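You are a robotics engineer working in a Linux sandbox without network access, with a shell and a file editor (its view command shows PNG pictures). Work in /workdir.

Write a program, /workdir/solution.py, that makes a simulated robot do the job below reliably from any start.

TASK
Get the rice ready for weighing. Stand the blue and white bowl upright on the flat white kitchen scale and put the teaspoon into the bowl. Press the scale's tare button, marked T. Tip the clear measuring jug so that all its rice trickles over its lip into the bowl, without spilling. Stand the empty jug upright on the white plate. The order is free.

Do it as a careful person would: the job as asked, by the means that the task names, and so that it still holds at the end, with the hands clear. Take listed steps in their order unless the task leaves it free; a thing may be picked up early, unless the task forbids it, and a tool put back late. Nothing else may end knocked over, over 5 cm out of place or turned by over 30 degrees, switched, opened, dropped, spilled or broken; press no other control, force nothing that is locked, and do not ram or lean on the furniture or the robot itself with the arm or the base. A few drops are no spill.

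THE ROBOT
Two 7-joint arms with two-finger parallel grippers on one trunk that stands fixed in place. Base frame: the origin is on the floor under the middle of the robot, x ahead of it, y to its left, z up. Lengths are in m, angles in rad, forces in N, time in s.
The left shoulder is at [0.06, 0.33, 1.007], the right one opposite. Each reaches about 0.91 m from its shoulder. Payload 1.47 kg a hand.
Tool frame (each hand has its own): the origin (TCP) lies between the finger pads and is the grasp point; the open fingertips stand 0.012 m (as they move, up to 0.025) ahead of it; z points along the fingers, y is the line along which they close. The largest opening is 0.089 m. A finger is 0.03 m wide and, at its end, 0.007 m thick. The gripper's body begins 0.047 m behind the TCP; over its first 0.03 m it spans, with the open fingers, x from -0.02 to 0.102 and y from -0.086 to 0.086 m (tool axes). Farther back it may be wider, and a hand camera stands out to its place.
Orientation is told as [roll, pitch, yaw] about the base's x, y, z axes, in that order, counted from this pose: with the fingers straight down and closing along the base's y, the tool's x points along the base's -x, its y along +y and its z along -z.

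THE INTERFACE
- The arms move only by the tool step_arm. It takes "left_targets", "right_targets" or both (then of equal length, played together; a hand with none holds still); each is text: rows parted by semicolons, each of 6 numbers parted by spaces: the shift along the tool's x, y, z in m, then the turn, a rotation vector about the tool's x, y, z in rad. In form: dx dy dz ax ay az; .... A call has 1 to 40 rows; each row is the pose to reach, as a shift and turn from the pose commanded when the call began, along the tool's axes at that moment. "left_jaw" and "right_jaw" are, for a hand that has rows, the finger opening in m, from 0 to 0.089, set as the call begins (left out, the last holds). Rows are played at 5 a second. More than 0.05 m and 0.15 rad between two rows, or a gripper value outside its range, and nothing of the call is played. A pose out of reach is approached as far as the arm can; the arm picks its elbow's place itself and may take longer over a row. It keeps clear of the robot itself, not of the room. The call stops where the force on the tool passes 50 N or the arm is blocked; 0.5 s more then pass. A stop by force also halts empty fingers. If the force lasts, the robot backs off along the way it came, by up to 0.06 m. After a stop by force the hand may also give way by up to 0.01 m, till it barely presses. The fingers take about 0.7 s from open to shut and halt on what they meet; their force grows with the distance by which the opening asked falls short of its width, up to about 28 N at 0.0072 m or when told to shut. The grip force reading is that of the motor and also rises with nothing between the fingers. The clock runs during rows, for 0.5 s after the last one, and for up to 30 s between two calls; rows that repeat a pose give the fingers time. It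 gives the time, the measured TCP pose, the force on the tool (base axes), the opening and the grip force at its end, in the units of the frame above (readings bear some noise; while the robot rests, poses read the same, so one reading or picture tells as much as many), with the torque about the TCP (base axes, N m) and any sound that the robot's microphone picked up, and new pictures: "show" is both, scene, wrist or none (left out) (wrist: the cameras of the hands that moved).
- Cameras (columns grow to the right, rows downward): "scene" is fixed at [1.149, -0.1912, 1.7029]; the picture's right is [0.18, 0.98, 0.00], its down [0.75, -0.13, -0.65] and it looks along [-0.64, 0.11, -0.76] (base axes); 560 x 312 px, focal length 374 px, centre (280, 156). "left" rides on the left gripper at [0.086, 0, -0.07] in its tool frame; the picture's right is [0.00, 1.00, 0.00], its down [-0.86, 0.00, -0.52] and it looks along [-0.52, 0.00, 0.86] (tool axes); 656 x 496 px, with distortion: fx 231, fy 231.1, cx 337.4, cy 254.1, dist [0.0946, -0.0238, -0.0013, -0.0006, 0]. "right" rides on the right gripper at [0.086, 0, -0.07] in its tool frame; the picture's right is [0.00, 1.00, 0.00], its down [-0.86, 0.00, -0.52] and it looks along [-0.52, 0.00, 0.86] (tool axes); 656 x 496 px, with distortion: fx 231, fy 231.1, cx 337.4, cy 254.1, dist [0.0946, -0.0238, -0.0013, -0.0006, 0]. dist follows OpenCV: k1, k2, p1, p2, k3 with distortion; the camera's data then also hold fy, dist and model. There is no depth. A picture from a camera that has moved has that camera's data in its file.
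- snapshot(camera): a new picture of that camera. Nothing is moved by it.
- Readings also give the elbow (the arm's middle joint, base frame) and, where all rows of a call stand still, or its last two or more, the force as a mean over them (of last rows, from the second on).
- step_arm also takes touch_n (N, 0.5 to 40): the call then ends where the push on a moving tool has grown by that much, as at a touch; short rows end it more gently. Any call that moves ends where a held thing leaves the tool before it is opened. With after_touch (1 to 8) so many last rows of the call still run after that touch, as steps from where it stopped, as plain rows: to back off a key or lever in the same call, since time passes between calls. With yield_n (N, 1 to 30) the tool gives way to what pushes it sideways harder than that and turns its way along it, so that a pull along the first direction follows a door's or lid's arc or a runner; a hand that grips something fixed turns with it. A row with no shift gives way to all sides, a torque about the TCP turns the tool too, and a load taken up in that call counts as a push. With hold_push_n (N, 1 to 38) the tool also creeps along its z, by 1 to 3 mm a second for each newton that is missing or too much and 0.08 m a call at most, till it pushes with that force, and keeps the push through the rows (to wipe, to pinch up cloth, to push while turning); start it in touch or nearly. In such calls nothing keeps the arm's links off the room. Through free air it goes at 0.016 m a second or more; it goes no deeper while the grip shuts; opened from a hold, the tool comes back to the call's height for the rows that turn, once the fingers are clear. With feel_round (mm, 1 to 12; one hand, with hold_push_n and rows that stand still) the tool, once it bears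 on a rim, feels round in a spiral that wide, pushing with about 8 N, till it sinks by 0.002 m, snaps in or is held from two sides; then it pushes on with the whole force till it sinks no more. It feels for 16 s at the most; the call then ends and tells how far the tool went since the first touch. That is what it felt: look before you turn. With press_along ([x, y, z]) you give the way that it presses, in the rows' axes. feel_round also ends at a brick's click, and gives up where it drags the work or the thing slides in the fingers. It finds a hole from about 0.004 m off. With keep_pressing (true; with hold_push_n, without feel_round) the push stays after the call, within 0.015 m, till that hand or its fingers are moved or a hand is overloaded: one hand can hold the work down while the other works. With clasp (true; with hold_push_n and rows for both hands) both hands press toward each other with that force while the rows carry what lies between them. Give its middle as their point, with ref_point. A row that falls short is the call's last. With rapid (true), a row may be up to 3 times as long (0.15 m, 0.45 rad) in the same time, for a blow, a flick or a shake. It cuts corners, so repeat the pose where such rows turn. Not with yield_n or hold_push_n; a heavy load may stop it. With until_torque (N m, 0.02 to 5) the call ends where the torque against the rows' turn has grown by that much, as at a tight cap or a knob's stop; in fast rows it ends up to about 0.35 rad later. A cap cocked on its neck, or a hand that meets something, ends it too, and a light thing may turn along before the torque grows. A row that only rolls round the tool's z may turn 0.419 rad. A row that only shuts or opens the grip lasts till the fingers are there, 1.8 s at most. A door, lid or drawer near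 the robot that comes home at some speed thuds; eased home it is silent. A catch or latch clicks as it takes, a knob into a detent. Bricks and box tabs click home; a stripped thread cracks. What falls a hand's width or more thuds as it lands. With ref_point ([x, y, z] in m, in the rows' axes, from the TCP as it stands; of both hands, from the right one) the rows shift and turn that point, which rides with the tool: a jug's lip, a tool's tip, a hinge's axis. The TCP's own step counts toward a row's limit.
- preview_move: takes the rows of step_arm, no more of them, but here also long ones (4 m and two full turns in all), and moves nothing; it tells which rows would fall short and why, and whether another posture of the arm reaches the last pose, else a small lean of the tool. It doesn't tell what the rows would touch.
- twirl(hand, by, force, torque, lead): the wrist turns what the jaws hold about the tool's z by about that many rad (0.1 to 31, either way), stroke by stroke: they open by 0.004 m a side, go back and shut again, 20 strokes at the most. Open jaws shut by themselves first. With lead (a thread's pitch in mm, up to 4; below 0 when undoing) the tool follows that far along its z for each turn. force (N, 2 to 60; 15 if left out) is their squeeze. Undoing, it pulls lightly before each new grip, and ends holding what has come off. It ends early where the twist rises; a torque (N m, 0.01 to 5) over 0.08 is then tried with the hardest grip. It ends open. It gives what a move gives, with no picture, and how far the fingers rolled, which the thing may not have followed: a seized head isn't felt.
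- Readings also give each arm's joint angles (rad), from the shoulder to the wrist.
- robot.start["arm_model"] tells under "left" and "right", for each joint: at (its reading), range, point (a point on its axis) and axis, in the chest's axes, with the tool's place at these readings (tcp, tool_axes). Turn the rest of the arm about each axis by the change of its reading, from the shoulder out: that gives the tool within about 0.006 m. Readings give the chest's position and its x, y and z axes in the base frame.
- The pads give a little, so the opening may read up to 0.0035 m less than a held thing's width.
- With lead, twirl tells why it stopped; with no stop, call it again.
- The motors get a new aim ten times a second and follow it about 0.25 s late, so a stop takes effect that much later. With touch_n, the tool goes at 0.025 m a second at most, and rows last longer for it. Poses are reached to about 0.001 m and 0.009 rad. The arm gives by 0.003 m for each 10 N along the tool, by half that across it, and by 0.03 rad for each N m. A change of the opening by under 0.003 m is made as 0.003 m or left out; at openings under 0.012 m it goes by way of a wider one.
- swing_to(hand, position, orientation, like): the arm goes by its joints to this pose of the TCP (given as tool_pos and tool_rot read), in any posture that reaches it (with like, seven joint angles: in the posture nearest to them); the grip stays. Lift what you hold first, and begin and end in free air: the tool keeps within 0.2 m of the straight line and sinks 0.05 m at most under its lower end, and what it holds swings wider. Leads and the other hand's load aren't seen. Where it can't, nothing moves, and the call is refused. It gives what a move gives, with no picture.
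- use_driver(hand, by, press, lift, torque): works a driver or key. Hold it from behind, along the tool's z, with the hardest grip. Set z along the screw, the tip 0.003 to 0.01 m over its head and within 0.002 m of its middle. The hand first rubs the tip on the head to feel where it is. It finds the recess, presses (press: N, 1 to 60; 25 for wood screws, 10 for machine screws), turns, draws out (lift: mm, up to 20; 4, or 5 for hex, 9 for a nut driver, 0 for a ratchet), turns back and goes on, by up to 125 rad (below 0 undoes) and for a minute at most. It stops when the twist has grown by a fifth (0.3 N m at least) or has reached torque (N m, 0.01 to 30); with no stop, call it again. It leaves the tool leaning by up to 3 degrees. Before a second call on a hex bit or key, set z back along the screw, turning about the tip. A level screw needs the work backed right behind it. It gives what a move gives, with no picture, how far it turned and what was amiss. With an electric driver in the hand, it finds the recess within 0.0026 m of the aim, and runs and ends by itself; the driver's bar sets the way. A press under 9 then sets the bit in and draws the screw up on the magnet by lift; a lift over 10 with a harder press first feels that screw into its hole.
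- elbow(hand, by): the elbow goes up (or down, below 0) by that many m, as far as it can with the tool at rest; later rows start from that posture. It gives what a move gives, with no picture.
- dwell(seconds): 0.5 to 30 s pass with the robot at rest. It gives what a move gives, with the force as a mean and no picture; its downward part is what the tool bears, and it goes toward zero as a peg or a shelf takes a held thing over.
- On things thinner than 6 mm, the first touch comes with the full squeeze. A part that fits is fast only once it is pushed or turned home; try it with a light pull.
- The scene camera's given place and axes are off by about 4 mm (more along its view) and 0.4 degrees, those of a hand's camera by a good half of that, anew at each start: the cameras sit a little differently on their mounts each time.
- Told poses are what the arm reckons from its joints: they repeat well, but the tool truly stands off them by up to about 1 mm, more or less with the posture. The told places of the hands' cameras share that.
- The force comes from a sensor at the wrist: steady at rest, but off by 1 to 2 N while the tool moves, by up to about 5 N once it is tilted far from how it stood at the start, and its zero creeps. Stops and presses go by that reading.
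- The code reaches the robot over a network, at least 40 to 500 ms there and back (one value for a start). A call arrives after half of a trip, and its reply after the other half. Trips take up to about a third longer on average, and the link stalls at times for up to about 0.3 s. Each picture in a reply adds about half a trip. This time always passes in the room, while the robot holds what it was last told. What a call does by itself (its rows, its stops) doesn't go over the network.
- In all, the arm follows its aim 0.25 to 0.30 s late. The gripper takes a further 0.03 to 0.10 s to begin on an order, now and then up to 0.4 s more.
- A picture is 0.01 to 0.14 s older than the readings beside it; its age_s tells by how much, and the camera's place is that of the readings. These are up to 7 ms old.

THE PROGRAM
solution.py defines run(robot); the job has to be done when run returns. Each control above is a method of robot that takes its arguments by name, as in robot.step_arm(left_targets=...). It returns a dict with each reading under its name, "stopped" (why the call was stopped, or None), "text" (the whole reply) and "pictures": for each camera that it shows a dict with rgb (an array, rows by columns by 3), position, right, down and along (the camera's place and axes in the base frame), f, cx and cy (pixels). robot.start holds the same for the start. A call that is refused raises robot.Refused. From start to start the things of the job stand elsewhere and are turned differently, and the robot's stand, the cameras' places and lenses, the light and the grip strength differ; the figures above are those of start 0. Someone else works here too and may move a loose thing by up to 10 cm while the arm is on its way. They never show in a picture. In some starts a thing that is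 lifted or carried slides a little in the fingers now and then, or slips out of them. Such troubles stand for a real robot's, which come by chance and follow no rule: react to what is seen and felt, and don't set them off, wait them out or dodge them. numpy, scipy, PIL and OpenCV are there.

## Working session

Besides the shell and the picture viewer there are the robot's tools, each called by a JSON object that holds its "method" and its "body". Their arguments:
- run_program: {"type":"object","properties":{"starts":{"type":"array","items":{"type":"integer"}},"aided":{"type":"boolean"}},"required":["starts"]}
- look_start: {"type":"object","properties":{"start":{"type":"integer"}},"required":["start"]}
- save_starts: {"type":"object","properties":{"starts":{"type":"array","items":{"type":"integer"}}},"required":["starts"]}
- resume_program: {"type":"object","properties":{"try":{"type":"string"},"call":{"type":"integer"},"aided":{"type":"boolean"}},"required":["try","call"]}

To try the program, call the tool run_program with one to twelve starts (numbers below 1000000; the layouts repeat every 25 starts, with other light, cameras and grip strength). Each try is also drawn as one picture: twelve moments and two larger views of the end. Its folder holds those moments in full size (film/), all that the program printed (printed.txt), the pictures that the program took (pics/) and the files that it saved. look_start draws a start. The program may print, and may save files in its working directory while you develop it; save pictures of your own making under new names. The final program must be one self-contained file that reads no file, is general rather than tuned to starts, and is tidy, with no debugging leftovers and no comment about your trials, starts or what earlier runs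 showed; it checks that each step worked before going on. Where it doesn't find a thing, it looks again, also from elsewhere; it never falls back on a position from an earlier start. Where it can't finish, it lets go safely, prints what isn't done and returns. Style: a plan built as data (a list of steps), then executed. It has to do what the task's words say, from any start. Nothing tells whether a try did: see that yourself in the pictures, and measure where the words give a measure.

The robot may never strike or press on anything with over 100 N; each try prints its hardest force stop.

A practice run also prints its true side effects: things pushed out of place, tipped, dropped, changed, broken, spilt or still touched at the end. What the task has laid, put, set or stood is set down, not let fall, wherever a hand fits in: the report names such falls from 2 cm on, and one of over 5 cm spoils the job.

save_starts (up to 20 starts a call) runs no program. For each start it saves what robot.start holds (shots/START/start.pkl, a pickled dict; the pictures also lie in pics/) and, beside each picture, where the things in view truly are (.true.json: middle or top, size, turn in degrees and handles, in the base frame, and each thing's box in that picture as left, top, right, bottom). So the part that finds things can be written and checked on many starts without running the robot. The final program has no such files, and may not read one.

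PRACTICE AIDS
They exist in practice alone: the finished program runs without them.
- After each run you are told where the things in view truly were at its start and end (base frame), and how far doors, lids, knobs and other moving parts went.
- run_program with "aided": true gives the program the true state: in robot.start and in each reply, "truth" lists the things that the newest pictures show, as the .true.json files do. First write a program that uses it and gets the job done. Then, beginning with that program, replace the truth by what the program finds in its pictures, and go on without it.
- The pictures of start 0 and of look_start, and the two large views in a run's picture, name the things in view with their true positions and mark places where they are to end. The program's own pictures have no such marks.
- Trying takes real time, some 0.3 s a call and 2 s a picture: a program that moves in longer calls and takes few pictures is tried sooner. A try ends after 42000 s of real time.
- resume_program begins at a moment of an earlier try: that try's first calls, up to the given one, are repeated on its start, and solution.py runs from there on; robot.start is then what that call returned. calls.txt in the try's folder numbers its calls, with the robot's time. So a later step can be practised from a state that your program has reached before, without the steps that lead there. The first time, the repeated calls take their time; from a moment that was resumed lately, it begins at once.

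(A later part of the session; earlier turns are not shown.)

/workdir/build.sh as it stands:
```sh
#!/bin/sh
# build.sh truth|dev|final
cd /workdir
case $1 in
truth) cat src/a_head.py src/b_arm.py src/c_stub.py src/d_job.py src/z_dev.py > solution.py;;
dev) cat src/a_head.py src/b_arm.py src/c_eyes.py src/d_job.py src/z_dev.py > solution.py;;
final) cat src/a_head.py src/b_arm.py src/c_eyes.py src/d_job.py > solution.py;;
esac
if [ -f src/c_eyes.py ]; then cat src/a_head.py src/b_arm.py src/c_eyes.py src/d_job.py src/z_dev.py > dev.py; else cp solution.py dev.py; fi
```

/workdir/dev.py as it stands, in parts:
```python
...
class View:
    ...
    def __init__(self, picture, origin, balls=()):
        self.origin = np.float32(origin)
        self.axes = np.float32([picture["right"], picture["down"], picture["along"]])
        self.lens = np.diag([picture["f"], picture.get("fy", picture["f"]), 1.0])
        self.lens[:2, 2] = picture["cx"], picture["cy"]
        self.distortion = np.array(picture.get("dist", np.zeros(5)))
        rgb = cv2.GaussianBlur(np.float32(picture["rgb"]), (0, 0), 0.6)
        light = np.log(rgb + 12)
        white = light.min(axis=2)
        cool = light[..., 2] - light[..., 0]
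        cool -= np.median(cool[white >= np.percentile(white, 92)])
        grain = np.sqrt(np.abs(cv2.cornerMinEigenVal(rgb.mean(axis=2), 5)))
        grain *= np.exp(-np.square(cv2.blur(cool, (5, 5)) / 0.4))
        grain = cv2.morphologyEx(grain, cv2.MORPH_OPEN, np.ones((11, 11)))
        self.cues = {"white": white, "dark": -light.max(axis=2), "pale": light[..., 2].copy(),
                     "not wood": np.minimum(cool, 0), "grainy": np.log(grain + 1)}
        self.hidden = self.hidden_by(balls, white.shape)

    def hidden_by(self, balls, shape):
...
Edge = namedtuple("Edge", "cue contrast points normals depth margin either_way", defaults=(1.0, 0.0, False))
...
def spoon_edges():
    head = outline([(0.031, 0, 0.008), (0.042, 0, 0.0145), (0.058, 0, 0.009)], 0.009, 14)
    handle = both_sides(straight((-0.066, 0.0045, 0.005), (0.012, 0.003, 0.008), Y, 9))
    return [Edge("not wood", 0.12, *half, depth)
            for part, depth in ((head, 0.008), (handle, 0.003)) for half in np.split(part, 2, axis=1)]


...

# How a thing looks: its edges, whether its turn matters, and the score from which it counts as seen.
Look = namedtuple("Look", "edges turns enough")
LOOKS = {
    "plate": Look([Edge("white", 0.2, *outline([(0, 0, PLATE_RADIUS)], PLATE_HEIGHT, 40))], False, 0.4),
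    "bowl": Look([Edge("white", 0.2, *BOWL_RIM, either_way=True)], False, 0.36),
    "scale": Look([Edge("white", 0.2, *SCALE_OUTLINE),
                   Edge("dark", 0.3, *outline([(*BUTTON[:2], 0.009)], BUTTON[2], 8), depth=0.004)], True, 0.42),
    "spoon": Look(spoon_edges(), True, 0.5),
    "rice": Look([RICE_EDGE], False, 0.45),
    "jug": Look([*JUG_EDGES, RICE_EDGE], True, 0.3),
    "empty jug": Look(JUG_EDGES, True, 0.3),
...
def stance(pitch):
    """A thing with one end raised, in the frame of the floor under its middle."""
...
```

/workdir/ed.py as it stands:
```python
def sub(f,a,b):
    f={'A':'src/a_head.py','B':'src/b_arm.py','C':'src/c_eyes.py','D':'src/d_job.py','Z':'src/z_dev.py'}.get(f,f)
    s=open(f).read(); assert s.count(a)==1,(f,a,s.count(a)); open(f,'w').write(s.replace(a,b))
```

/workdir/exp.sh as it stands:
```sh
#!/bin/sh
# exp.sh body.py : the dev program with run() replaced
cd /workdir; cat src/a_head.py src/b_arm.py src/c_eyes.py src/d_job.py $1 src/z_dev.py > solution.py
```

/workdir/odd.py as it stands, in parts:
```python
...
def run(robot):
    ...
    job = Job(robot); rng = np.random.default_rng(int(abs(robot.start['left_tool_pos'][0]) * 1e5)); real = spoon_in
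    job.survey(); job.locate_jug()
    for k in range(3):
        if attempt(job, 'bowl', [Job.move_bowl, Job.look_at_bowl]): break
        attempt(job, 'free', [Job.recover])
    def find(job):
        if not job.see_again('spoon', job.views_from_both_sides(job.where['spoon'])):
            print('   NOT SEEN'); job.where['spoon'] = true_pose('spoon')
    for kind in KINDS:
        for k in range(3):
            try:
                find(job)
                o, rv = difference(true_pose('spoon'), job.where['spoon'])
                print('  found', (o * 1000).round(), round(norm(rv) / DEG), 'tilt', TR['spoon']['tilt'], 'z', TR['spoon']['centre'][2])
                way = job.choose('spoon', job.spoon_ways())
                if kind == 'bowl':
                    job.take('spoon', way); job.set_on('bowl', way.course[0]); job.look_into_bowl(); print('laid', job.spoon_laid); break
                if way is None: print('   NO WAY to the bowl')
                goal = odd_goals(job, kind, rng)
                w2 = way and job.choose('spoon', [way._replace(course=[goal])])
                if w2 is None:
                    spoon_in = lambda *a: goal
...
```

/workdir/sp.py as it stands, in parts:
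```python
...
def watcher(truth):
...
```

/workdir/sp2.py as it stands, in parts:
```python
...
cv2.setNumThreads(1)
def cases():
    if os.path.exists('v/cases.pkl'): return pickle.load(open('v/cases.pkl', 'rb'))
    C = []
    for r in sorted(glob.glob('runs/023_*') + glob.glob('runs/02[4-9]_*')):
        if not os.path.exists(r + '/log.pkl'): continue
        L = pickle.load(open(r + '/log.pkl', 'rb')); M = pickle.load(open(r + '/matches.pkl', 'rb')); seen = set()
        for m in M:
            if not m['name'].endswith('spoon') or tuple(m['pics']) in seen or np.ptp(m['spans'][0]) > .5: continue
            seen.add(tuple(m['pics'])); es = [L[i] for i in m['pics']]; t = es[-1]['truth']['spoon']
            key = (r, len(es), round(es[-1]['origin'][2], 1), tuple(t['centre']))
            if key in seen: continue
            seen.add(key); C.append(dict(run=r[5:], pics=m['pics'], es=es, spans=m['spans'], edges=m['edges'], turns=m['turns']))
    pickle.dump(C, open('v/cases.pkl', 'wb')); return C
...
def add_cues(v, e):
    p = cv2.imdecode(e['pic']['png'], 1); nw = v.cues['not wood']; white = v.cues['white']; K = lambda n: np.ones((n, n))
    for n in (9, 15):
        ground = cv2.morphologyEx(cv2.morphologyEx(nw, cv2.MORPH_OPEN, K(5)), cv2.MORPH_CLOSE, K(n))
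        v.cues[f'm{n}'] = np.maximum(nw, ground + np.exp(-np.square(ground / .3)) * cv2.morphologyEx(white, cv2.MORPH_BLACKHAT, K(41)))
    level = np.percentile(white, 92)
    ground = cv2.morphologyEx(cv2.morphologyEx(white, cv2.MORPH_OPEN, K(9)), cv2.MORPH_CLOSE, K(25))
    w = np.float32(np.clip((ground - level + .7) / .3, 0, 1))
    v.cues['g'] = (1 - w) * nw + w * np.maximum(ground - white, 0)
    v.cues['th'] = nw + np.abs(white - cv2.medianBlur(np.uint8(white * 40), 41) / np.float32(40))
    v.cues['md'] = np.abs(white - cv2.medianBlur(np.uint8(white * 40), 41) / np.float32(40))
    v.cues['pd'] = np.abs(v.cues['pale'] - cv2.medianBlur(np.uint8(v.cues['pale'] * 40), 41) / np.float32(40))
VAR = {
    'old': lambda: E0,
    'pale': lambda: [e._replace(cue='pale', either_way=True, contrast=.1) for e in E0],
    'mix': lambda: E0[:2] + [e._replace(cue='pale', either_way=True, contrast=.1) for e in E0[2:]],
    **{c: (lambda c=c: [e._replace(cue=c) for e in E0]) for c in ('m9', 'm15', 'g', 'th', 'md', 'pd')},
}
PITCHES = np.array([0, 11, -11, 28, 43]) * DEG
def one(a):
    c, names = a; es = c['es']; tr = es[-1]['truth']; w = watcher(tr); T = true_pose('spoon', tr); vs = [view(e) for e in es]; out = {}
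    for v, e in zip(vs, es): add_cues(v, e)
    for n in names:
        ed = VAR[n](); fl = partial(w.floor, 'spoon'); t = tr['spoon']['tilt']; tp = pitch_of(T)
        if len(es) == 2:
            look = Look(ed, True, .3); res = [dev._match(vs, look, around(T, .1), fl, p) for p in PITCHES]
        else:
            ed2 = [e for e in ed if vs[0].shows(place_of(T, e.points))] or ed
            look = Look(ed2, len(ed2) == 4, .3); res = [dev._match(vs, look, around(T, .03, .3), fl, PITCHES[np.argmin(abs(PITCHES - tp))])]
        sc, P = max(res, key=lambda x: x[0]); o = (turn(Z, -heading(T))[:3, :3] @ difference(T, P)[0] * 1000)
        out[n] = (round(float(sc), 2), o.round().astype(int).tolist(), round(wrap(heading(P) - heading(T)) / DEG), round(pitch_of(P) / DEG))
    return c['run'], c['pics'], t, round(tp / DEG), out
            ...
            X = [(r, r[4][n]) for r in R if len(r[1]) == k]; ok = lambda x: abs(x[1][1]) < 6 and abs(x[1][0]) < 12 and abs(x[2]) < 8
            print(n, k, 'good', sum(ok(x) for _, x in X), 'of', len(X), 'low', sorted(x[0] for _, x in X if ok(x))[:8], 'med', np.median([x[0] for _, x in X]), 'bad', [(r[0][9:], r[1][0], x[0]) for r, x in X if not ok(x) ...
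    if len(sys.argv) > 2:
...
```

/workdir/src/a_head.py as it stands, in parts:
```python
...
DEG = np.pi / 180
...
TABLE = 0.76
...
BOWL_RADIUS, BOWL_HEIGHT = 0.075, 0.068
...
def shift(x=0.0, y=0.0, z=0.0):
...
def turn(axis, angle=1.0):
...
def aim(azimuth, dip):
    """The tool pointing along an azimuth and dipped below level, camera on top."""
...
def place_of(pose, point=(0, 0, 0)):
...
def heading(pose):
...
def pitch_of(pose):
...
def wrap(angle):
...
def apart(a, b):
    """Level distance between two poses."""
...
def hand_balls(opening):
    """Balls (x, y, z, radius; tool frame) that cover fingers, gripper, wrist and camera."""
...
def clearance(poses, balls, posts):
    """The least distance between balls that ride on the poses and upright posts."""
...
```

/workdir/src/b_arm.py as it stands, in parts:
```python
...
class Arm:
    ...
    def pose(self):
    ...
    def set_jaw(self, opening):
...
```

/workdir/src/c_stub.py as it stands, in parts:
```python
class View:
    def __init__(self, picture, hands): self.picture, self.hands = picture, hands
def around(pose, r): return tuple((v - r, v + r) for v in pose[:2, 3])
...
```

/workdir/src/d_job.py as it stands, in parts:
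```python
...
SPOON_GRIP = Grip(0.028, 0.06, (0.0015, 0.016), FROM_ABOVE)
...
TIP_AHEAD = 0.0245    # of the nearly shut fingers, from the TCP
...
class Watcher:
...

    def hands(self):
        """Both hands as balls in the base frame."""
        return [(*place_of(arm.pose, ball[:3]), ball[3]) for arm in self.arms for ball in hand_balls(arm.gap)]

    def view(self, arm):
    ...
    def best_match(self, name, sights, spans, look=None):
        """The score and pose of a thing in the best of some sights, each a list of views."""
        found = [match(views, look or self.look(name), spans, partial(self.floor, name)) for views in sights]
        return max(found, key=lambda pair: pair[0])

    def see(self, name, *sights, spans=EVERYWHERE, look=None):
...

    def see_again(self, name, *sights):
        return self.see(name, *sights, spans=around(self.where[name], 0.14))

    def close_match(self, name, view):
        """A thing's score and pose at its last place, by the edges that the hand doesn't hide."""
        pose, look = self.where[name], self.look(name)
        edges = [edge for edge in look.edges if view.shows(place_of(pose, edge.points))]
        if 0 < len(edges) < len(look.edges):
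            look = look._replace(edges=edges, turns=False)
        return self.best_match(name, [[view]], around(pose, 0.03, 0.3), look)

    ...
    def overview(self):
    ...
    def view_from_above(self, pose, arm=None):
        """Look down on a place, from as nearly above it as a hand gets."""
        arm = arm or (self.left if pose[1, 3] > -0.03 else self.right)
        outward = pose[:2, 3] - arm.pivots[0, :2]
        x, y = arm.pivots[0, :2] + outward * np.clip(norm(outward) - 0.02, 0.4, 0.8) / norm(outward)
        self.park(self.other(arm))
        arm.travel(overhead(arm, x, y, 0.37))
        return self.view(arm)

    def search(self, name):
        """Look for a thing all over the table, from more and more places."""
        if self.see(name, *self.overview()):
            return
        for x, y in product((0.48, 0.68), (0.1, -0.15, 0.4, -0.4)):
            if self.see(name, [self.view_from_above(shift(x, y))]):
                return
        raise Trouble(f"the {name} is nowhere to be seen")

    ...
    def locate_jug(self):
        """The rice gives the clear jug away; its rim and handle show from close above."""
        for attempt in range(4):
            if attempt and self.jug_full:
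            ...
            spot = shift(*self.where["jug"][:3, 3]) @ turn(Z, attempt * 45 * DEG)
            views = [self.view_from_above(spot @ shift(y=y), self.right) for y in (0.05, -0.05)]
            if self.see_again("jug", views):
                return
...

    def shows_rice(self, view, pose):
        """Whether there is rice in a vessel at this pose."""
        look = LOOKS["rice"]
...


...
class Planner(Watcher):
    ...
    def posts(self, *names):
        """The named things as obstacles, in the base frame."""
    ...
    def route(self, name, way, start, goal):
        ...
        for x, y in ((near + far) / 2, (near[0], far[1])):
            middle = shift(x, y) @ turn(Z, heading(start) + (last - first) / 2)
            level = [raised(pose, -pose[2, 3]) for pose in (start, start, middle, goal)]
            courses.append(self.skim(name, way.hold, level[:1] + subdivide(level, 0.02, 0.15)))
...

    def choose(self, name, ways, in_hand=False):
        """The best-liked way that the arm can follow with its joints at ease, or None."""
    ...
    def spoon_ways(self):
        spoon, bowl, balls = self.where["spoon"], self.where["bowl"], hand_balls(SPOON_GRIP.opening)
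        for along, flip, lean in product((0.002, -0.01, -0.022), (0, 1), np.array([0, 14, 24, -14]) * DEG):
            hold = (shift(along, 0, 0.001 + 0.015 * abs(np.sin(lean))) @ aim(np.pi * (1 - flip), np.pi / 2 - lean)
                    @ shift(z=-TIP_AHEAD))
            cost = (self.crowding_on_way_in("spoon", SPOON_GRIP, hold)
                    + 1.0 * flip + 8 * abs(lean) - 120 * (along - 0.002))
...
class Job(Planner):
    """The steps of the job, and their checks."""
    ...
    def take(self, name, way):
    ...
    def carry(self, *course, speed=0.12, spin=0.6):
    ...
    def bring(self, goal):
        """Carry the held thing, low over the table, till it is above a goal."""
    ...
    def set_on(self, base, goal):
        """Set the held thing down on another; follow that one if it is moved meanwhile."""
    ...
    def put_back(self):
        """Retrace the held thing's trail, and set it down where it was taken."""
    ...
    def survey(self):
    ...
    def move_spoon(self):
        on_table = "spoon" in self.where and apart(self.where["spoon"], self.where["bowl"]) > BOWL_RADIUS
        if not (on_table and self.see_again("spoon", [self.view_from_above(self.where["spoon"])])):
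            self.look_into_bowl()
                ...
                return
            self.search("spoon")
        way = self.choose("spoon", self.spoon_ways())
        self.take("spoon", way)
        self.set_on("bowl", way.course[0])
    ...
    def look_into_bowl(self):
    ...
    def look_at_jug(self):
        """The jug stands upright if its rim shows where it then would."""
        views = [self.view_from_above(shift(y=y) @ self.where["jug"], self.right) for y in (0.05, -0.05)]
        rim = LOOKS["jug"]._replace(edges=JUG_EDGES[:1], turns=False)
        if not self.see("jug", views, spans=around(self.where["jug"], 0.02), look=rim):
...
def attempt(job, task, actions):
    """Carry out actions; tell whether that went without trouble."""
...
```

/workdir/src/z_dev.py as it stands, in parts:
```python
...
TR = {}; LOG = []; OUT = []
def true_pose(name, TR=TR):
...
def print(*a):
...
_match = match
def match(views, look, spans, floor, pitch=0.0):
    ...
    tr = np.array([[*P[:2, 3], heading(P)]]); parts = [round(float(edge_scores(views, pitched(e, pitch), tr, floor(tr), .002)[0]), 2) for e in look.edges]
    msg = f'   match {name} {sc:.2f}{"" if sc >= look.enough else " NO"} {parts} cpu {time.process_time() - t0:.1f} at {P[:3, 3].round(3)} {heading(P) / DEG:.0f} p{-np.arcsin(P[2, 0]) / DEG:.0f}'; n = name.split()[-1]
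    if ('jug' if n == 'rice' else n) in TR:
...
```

```bash
cd /workdir && python3 - <<'E'
s=open('sp2.py').read()
a=s.index("    for n in (9, 15):"); b=s.index("VAR = {")
s=s[:a]+'''    oc = lambda m, a, b: cv2.morphologyEx(cv2.morphologyEx(m, cv2.MORPH_OPEN, K(a)), cv2.MORPH_CLOSE, K(b))
    level = np.percentile(white, 92); ground = oc(white, 9, 25)
    w = np.float32(np.clip((ground - level + .7) / .3, 0, 1))
    v.cues['g'] = (1 - w) * nw + w * np.maximum(ground - white, 0)
    for name, (t, n, k) in {'h1': (.5, 25, 1), 'h2': (.7, 25, 1), 'h3': (.9, 25, 1), 'h4': (.7, 35, 1), 'h5': (.7, 25, 2)}.items():
        m = white + k * nw; ground = oc(m, 9, n); w = np.float32(np.clip((ground - ground.max() + t + .15) / .3, 0, 1))
        v.cues[name] = (1 - w) * nw + w * np.maximum(ground - m, 0)
'''+s[b:]
s=s.replace("('m9', 'm15', 'g', 'th', 'md', 'pd')","('g', 'h1', 'h2', 'h3', 'h4', 'h5')")
s=s.replace("'v/cases.pkl'","f'v/cases{SET}.pkl'").replace("def cases():","SET = os.environ.get('SET', '')\ndef cases():").replace("sorted(glob.glob('runs/023_*') + glob.glob('runs/02[4-9]_*'))","sorted(glob.glob('runs/015_*') + glob.glob('runs/021_*') if SET else glob.glob('runs/02[3-9]_*'))")
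s=s.replace("        if len(es) == 2:","        if SET and es[0]['tag'].endswith('move_spoon/view_from_above'):\n            res = [dev._match(vs, Look(ed, True, .3), around(T, .14), fl, 0)]\n        elif len(es) == 2:")
s=s.replace("for _, x in X]), 'bad'","for _, x in X] or [0]), 'bad'").replace("28, 43","26, 43")
open('sp2.py','w').write(s)
E
export OMP_NUM_THREADS=1 OPENBLAS_NUM_THREADS=1; time timeout 400 python3 sp2.py h1,h2,h3,h4,h5; SET=flat timeout 170 python3 sp2.py old,g,h1,h2,h3,h4,h5 | grep -v " 2 good"
```

```text
h1 2 good 27 of 27 low [0.32, 0.33, 0.38, 0.41, 0.46, 0.47, 0.47, 0.5] med 0.59 bad [] pitch off [(41, 26), (11, 0)]
h1 1 good 53 of 54 low [0.27, 0.29, 0.31, 0.36, 0.37, 0.39, 0.39, 0.42] med 0.575 bad [('16', 61, 0.44)] pitch off []
h2 2 good 27 of 27 low [0.36, 0.36, 0.38, 0.47, 0.47, 0.48, 0.48, 0.5] med 0.59 bad [] pitch off [(41, 26), (11, 0)]
h2 1 good 54 of 54 low [0.26, 0.32, 0.34, 0.39, 0.43, 0.43, 0.47, 0.47] med 0.61 bad [] pitch off []
h3 2 good 27 of 27 low [0.37, 0.37, 0.38, 0.47, 0.48, 0.49, 0.49, 0.51] med 0.59 bad [] pitch off [(41, 26), (11, 0)]
h3 1 good 53 of 54 low [0.32, 0.34, 0.39, 0.43, 0.47, 0.47, 0.47, 0.48] med 0.63 bad [('12', 81, 0.26)] pitch off []
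h4 2 good 27 of 27 low [0.37, 0.38, 0.42, 0.47, 0.48, 0.48, 0.49, 0.5] med 0.59 bad [] pitch off [(41, 26), (11, 0)]
h4 1 good 54 of 54 low [0.27, 0.31, 0.35, 0.39, 0.43, 0.43, 0.46, 0.47] med 0.645 bad [] pitch off []
h5 2 good 27 of 27 low [0.36, 0.36, 0.38, 0.47, 0.48, 0.48, 0.49, 0.51] med 0.59 bad [] pitch off [(41, 26), (11, 0)]
h5 1 good 54 of 54 low [0.28, 0.32, 0.39, 0.41, 0.42, 0.44, 0.47, 0.47] med 0.615 bad [] pitch off []
old 1 good 50 of 51 low [0.31, 0.58, 0.58, 0.59, 0.6, 0.6, 0.61, 0.61] med 0.68 bad [('30', 24, 0.62)] pitch off []
g 1 good 50 of 51 low [0.41, 0.43, 0.45, 0.48, 0.49, 0.51, 0.57, 0.58] med 0.65 bad [('30', 24, 0.61)] pitch off []
h1 1 good 50 of 51 low [0.29, 0.58, 0.58, 0.58, 0.59, 0.59, 0.6, 0.61] med 0.68 bad [('30', 24, 0.63)] pitch off []
h2 1 good 50 of 51 low [0.39, 0.53, 0.53, 0.58, 0.58, 0.59, 0.6, 0.61] med 0.68 bad [('30', 24, 0.63)] pitch off []
h3 1 good 50 of 51 low [0.4, 0.47, 0.47, 0.5, 0.5, 0.55, 0.56, 0.57] med 0.67 bad [('30', 24, 0.62)] pitch off []
h4 1 good 50 of 51 low [0.45, 0.53, 0.53, 0.58, 0.58, 0.59, 0.6, 0.61] med 0.67 bad [('30', 24, 0.63)] pitch off []
h5 1 good 50 of 51 low [0.37, 0.55, 0.58, 0.58, 0.58, 0.59, 0.6, 0.61] med 0.68 bad [('30', 24, 0.63)] pitch off []
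real	2m1.859s
user	3m54.349s
sys	0m0.540s
```

```bash
cd /workdir && cat > sp3.py <<'E'
from sp2 import *
def one(c):
    es = c['es']; tr = es[-1]['truth']; w = watcher(tr); T = true_pose('spoon', tr); vs = [view(e) for e in es]; out = []
    for v, e in zip(vs, es):
        add_cues(v, e)
        v.hidden = v.hidden | v.hidden_by([(*place_of(T, (x, 0, .007)), .004 if x < .02 else .014) for x in np.linspace(-.068, .056, 22)], v.hidden.shape)
    look = Look(VAR['h4'](), True, .3); fl = partial(w.floor, 'spoon')
    for views in (vs, vs[:1]):
        res = [dev._match(views, look, around(T, .14), fl, p) for p in PITCHES]
        sc, P = max(res, key=lambda x: x[0]); out.append(([round(float(r[0]), 2) for r in res], (P[:2, 3] - w.where['scale'][:2, 3]).round(2).tolist()))
    return c['run'], out
if __name__ == '__main__':
    for r in Pool(2).map(one, [c for c in cases() if len(c['es']) == 2][::2], 1): print(r)
E
export OMP_NUM_THREADS=1 OPENBLAS_NUM_THREADS=1; time timeout 500 python3 sp3.py
```

```text
('023_start12', [([0.19, 0.21, 0.21, 0.27, 0.25], [-0.05, -0.05]), ([0.28, 0.29, 0.29, 0.27, 0.35], [-0.04, -0.26])])
('023_start12', [([0.19, 0.19, 0.2, 0.2, 0.29], [-0.07, 0.04]), ([0.24, 0.25, 0.25, 0.26, 0.29], [-0.07, 0.04])])
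('023_start12', [([0.32, 0.32, 0.31, 0.28, 0.33], [0.06, 0.04]), ([0.38, 0.37, 0.38, 0.42, 0.36], [0.06, 0.03])])
('023_start12', [([0.26, 0.27, 0.24, 0.25, 0.31], [-0.23, -0.04]), ([0.44, 0.44, 0.42, 0.39, 0.37], [-0.04, 0.05])])
('023_start16', [([0.26, 0.26, 0.26, 0.25, 0.27], [-0.07, 0.0]), ([0.31, 0.31, 0.31, 0.31, 0.34], [-0.07, 0.05])])
('023_start16', [([0.31, 0.29, 0.28, 0.25, 0.26], [-0.07, 0.03]), ([0.36, 0.35, 0.37, 0.36, 0.37], [-0.09, 0.03])])
('023_start16', [([0.32, 0.3, 0.31, 0.27, 0.33], [0.07, 0.04]), ([0.34, 0.34, 0.36, 0.34, 0.36], [0.07, 0.04])])
('023_start21', [([0.28, 0.28, 0.25, 0.24, 0.24], [-0.04, 0.05]), ([0.41, 0.44, 0.39, 0.42, 0.39], [-0.04, 0.05])])
('023_start21', [([0.28, 0.27, 0.3, 0.26, 0.26], [-0.07, 0.04]), ([0.38, 0.37, 0.39, 0.34, 0.36], [-0.05, 0.04])])
('023_start21', [([0.25, 0.23, 0.25, 0.23, 0.26], [0.01, 0.06]), ([0.38, 0.37, 0.39, 0.38, 0.37], [-0.06, 0.03])])
('023_start3018', [([0.24, 0.24, 0.22, 0.25, 0.33], [-0.07, 0.04]), ([0.3, 0.29, 0.28, 0.32, 0.38], [-0.07, -0.03])])
('023_start3018', [([0.23, 0.25, 0.25, 0.22, 0.23], [-0.06, 0.01]), ([0.32, 0.32, 0.34, 0.35, 0.35], [-0.06, 0.06])])
('023_start3018', [([0.27, 0.25, 0.27, 0.27, 0.29], [0.07, 0.03]), ([0.36, 0.35, 0.35, 0.34, 0.38], [0.05, 0.05])])
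('023_start3018', [([0.25, 0.27, 0.25, 0.26, 0.26], [-0.05, -0.0]), ([0.29, 0.29, 0.3, 0.3, 0.43], [-0.02, -0.18])])
real	0m31.101s
user	1m0.589s
sys	0m0.265s
```

```bash
cd /workdir && python3 - <<'E'
from ed import sub
sub('C','''class View:''','''def steel_cue(white, cool):
    """High where there may be steel: it is cooler than wood, and darker than white ware."""
    warm = np.minimum(cool, 0)
    ground = cv2.morphologyEx(white + warm, cv2.MORPH_OPEN, np.ones((9, 9)))
    ground = cv2.morphologyEx(ground, cv2.MORPH_CLOSE, np.ones((35, 35)))
    on_white = np.clip((ground - ground.max() + 0.85) / 0.3, 0, 1)
    return (1 - on_white) * warm + on_white * np.maximum(ground - white - warm, 0)


class View:''')
sub('C','''"not wood": np.minimum(cool, 0), "grainy"''','''"steel": steel_cue(white, cool), "grainy"''')
sub('C','Edge("not wood", 0.12','Edge("steel", 0.12')
sub('C','''# How a thing looks: its edges, whether its turn matters, and the score from which it counts as seen.
Look = namedtuple("Look", "edges turns enough")''','''# How a thing looks: its edges, whether its turn matters, the score from which it counts as seen,
# and the pitches at which it may rest.
Look = namedtuple("Look", "edges turns enough pitches", defaults=([0.0],))''')
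sub('C','''    "spoon": Look(spoon_edges(), True, 0.5),
''','''    "spoon": Look(spoon_edges(), True, 0.5),
    "spoon, however it lies": Look(spoon_edges(), True, 0.35, np.array([0, 11, -11, 26, 43]) * DEG),
''')
sub('D','''        found = [match(views, look or self.look(name), spans, partial(self.floor, name)) for views in sights]
''','''        look, floor = look or self.look(name), partial(self.floor, name)
        found = [match(views, look, spans, floor, pitch) for views in sights for pitch in look.pitches]
''')
sub('D','''    def see_again(self, name, *sights):
        return self.see(name, *sights, spans=around(self.where[name], 0.14))
''','''    def see_again(self, name, *sights, look=None):
        return self.see(name, *sights, spans=around(self.where[name], 0.14), look=look)
''')
sub('D','''        pose, look = self.where[name], self.look(name)
''','''        pose = self.where[name]
        look = self.look(name)._replace(pitches=[pitch_of(pose)])
''')
sub('D','''    def hands(self):''','''    def nearer_arm(self, pose):
        return self.left if pose[1, 3] > -0.03 else self.right

    def hands(self):''')
sub('D','''        arm = arm or (self.left if pose[1, 3] > -0.03 else self.right)
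''','''        arm = arm or self.nearer_arm(pose)
''')
sub('D','''    def search(self, name):''','''    def views_from_both_sides(self, pose, arm):
        """Two looks from above that, taken together, tell heights."""
        return [self.view_from_above(pose @ shift(y=y), arm) for y in (0.05, -0.05)]

    def search(self, name):''')
sub('D','''            views = [self.view_from_above(spot @ shift(y=y), self.right) for y in (0.05, -0.05)]
            if self.see_again("jug", views):''','''            if self.see_again("jug", self.views_from_both_sides(spot, self.right)):''')
sub('D','''        views = [self.view_from_above(shift(y=y) @ self.where["jug"], self.right) for y in (0.05, -0.05)]
''','''        views = self.views_from_both_sides(shift(*self.where["jug"][:3, 3]), self.right)
''')
sub('D','''    def shows_rice(self, view, pose):''','''    def see_spoon_closely(self):
        """See how the spoon lies: after a fall it may be propped on the scale or the bowl."""
        views = self.views_from_both_sides(self.where["spoon"], self.nearer_arm(self.where["spoon"]))
        return self.see_again("spoon", views, look=LOOKS["spoon, however it lies"])

    def shows_rice(self, view, pose):''')
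sub('D','''self.see_again("spoon", [self.view_from_above(self.where["spoon"])])''','''self.see_spoon_closely()''')
sub('D','''            self.search("spoon")
''','''            self.search("spoon")
            self.see_spoon_closely()
''')
sub('D','''            hold = (shift(along, 0, 0.001 + 0.015 * abs(np.sin(lean))) @ aim(np.pi * (1 - flip), np.pi / 2 - lean)
                    @ shift(z=-TIP_AHEAD))
''','''            # The fingers come from above, and reach past a raised handle as far as there is room.
            room = min(0.018, place_of(stance(pitch), (along, 0, 0))[2])
            hold = (shift(along) @ turn(Y, -pitch) @ shift(z=0.001 + 0.015 * abs(np.sin(lean)) - room)
                    @ aim(np.pi * (1 - flip), np.pi / 2 - lean) @ shift(z=-TIP_AHEAD))
''')
sub('D','''hand_balls(SPOON_GRIP.opening)
        for along''','''hand_balls(SPOON_GRIP.opening)
        pitch = pitch_of(spoon)
        for along''')
sub('D','''turn(Z, heading(start) + (last - first) / 2)
''','''turn(Z, heading(start) + (last - first) / 2) @ turn(Y, pitch_of(start))
''')
sub('Z',"n = name.split()[-1]","n = name.split(',')[0].split()[-1]")
s=open('odd.py').read()
s=s.replace("job.see_again('spoon', job.views_from_both_sides(job.where['spoon']))","job.see_spoon_closely()")
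s=s.replace("round(norm(rv) / DEG), 'tilt'","round(norm(rv) / DEG), 'pitch', round(pitch_of(job.where['spoon']) / DEG), 'tilt'")
open('odd.py','w').write(s)
E
./build.sh dev; grep -n "023_start16" -c /dev/null; grep -n "held thing left" -A8 runs/023_start16/trace.txt | cut -c1-260 | head -30; grep -n "held thing left" -B7 runs/023_start16/trace.txt | cut -c1-300 | head -9;  t=$(grep -m1 "held thing left" runs/023_start16/trace.txt | cut -d' ' -f1); grep -A6 " $t s" runs/023_start16/calls.txt
```

```text
0
249:241.3 l lower/carry/move p[0.6712, 0.2545, 0.885] f[0.2, -0.2, -0.5] m[0.02, 0.04, -0.01] g0.0 q[0.11, 0.55, -0.07, 1.53, 0.28, 1.05, -1.61] ['stopped in row 1 (left hand): the held thing left the tool; the commanded pose is now the measured one'] spoon [0
250:## TROUBLE stopped in row 1 (left hand): the held thing left the tool; the commanded pose is now the measured one
251-242.9 l recover/let_go/set_jaw p[0.6712, 0.2545, 0.8852] f[0.1, -0.1, -0.6] m[0.02, 0.0, -0.01] g0.0281 q[0.11, 0.55, -0.07, 1.53, 0.28, 1.05, -1.61]  
252-244.7 l recover/let_go/move p[0.6709, 0.2668, 0.9435] f[-0.1, 0.0, -0.2] m[0.01, 0.0, 0.01] g0.0281 q[0.09, 0.5, -0.07, 1.45, 0.26, 1.2, -1.6]  
253-246.3 l find/views_from_both_sides/view_from_above/travel/rise/move p[0.671, 0.2666, 1.0194] f[0.1, -0.3, -0.7] m[0.03, 0.0, -0.01] g0.0281 q[0.07, 0.48, -0.07, 1.25, 0.24, 1.4, -1.55]  
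254-248.1 l find/views_from_both_sides/view_from_above/travel/set_jaw p[0.6708, 0.2667, 1.0203] f[0.2, -0.1, -0.2] m[0.01, 0.02, -0.02] g0.0888 q[0.07, 0.48, -0.07, 1.25, 0.24, 1.4, -1.55]  
255-250.6 l find/views_from_both_sides/view_from_above/travel/swing p[0.614, 0.3002, 1.0257] f[-0.2, 0.0, -0.3] m[0.0, -0.04, -0.01] g0.0888 q[0.09, -0.09, -0.04, 2.18, -0.01, 0.5, 0.01]  
256-   pic 55 left find/views_from_both_sides/view_from_above 
257-251.7 l find/views_from_both_sides/view_from_above/travel/swing p[0.6158, 0.2089, 1.0256] f[0.2, -0.3, 0.1] m[0.03, 0.02, 0.01] g0.0888 q[0.17, -0.04, 0.04, 2.13, -0.0, 0.5, 0.0]  
258-   pic 56 left find/views_from_both_sides/view_from_above 
242-   pic 54 left take/approach/make_sure 
243-   match spoon 0.55 [0.55, 0.54, 0.56, 0.55] cpu 0.1 at [0.636 0.209 0.776] 128 p17 ERR [  4.2  -3.1 -27.4] -0.2 WRONG
244-   match spoon 0.63 [0.71, 0.73, 0.64, 0.6] cpu 0.1 at [0.632 0.216 0.807] 128 p42 ERR [-0.3  3.4  3.7] 0.2
245-234.3 l take/feel p[0.62, 0.2304, 0.8244] f[0.0, 0.1, -0.2] m[-0.02, -0.02, -0.01] g0.0276 q[0.01, 0.38, 0.06, 2.13, 1.41, 0.51, -2.07]  
246-235.7 l take/set_jaw p[0.62, 0.2303, 0.8245] f[0.4, -0.2, -0.1] m[0.0, 0.02, -0.02] g0.0067 q[0.01, 0.38, 0.06, 2.13, 1.41, 0.51, -2.07]  
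247-237.7 l bring/carry/move p[0.6201, 0.2304, 0.8798] f[0.2, -0.4, -0.4] m[0.04, 0.01, 0.01] g0.0067 q[0.03, 0.25, 0.04, 2.15, 1.24, 0.55, -1.88]  spoon [0.63, 0.217, 0.863] y129.0 t44 inhand [0.001 0.    0.024]
248-240.7 l bring/carry/move p[0.6716, 0.2539, 0.8911] f[0.0, -0.2, -0.2] m[0.03, -0.01, 0.01] g0.0017 q[0.11, 0.55, -0.07, 1.53, 0.28, 1.07, -1.61]  spoon [0.67, 0.247, 0.854] y97.0 t46 inhand [-0.001  0.002  0.038]
249:241.3 l lower/carry/move p[0.6712, 0.2545, 0.885] f[0.2, -0.2, -0.5] m[0.02, 0.04, -0.01] g0.0 q[0.11, 0.55, -0.07, 1.53, 0.28, 1.05, -1.61] ['stopped in row 1 (left hand): the held thing left the tool; the commanded pose is now the measured one'] spoon [0.666, 0.248, 0.77] y111.0 t175 inhand [-
250:## TROUBLE stopped in row 1 (left hand): the held thing left the tool; the commanded pose is now the measured one
141 241.3 s step_arm
142 242.9 s step_arm
143 244.7 s step_arm
144 246.3 s step_arm
145 248.1 s step_arm
146 250.6 s swing_to
147 250.7 s snapshot
```

```bash
cd /workdir && sed -e "s/^KINDS = .*/KINDS = ['flat', 'flat', 'flat', 'bowl']/" -e "s/    for kind in KINDS:/    job.where['spoon'] = shift(*TR['spoon']['centre'][:2], TABLE)\n    for kind in KINDS:/" odd.py > odd2.py && ./exp.sh odd2.py
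```

```text
(no output)
```

{"method": "resume_program", "body": {"try": "023_start16", "call": 143, "aided": true}}

```text
start 16: the program ran to its end; ended at 418 s after 112 calls; force stops 0; side effects: none; picture: runs/024_start16/film.png
truly, at the start (base frame, m): cereal bowl middle [0.628, 0.501, 0.794], turned -108.0 degrees; kitchen scale pan top [0.702, 0.12, 0.778], turned 90.0 degrees; teaspoon middle [0.523, 0.267, 0.767], turned -46.0 degrees; kitchen scale tare button middle [0.806, 0.175, 0.779], slid to -0.0 (shut 0.0, open 0.002); measuring jug middle [0.6, -0.045, 0.832], turned 179.0 degrees; side plate middle [0.649, -0.294, 0.77], turned -9.0 degrees
truly, at the end (base frame, m): cereal bowl middle [0.707, 0.118, 0.812], turned -141.0 degrees; kitchen scale pan top [0.702, 0.12, 0.778], turned 90.0 degrees; teaspoon middle [0.727, 0.101, 0.824], turned 135.0 degrees; kitchen scale tare button middle [0.806, 0.175, 0.779], slid to -0.0 (shut 0.0, open 0.002); measuring jug middle [0.6, -0.045, 0.832], turned 179.0 degrees; side plate middle [0.649, -0.294, 0.77], turned -9.0 degrees
truly, parts that move: kitchen scale tare button slides from 0 (shut) to 2 (open) mm: -0 at the start, -0 to -0 on the way, -0 at the end
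  found [-1. 13. 11.] 12 pitch 43 tilt 31 z 0.796
placed flat
  found [3. 4. 0.] 0 pitch 0 tilt 5 z 0.767
placed flat
  found [2. 2. 0.] 0 pitch 0 tilt 5 z 0.767
placed flat
  found [3. 5. 0.] 0 pitch 0 tilt 0 z 0.767
laid True
```

```bash
cd /workdir && python3 - <<'E'
from ed import sub
sub('C','[0, 11, -11, 26, 43]','[0, 11, -11, 29, 43]')
E
cat > drop.py <<'E'

def run(robot):
    global spoon_in
    job = Job(robot); rng = np.random.default_rng(int(abs(robot.start['left_tool_pos'][0]) * 1e5)); real = spoon_in
    j = lambda a: rng.uniform(-a, a)
    job.survey(); job.locate_jug()
    for k in range(3):
        if attempt(job, 'bowl', [Job.move_bowl, Job.look_at_bowl]): break
        attempt(job, 'free', [Job.recover])
    S = job.where['scale']
    for kind in ['flip', 'flip', 'near', 'near', 'flip', 'near', 'bowl']:
        for k in range(3):
            try:
                if not job.see_spoon_closely():
                    print('   NOT SEEN'); job.where['spoon'] = true_pose('spoon')
                t = TR['spoon']; o = place_of(inv(turn(Z, t['yaw'] * DEG)), place_of(job.where['spoon'], (0, 0, .007)) - t['centre'])
                print('  found', (o * 1000).round(), round(wrap(heading(job.where['spoon']) - t['yaw'] * DEG) / DEG), 'pitch', round(pitch_of(job.where['spoon']) / DEG), 'tilt', t['tilt'], 'at', (t['centre'] - S[:3, 3]).round(3), t['yaw'])
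                if apart(job.where['spoon'], job.where['bowl']) < BOWL_RADIUS: print('in the bowl'); return
                way = job.choose('spoon', job.spoon_ways())
                job.take('spoon', way)
                if kind == 'bowl':
                    job.set_on('bowl', way.course[0]); job.look_into_bowl(); print('laid', job.spoon_laid); break
                for n in range(200):
                    if kind == 'flip':
                        goal = shift(S[0, 3] - .15 + j(.02), S[1, 3] + .2 + j(.03), TABLE + .085) @ turn(Z, j(3.1)) @ turn(X, rng.choice([-1, 1]) * 65 * DEG)
                    else:
                        goal = shift(S[0, 3] - .165 + j(.02), S[1, 3] + .03 + j(.05), TABLE + .06 + j(.02)) @ turn(Z, j(3.1)) @ turn(Y, .2 + j(.3))
                    tool = goal @ way.hold; bl = hand_balls(.028)
                    ok = clearance([tool], bl, job.posts('bowl', 'jug')) > .01 and clearance([goal], np.array([(x, 0, .007, .012) for x in np.linspace(-.06, .06, 7)]), job.posts('bowl', 'jug')) > .003
                    if ok and job.choose('spoon', [way._replace(course=[goal])], in_hand=True): break
                else:
                    print('no goal'); job.put_back(); break
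                job.bring(goal); job.carry(goal); way.arm.set_jaw(.05); job.at_work = None
                job.where['spoon'] = shift(*goal[:2, 3], TABLE); print('dropped', kind); break
            except Trouble as t:
                print('TROUBLE', t); attempt(job, 'free', [Job.recover])
    job.overview()
E
./exp.sh drop.py
```

```text
(no output)
```

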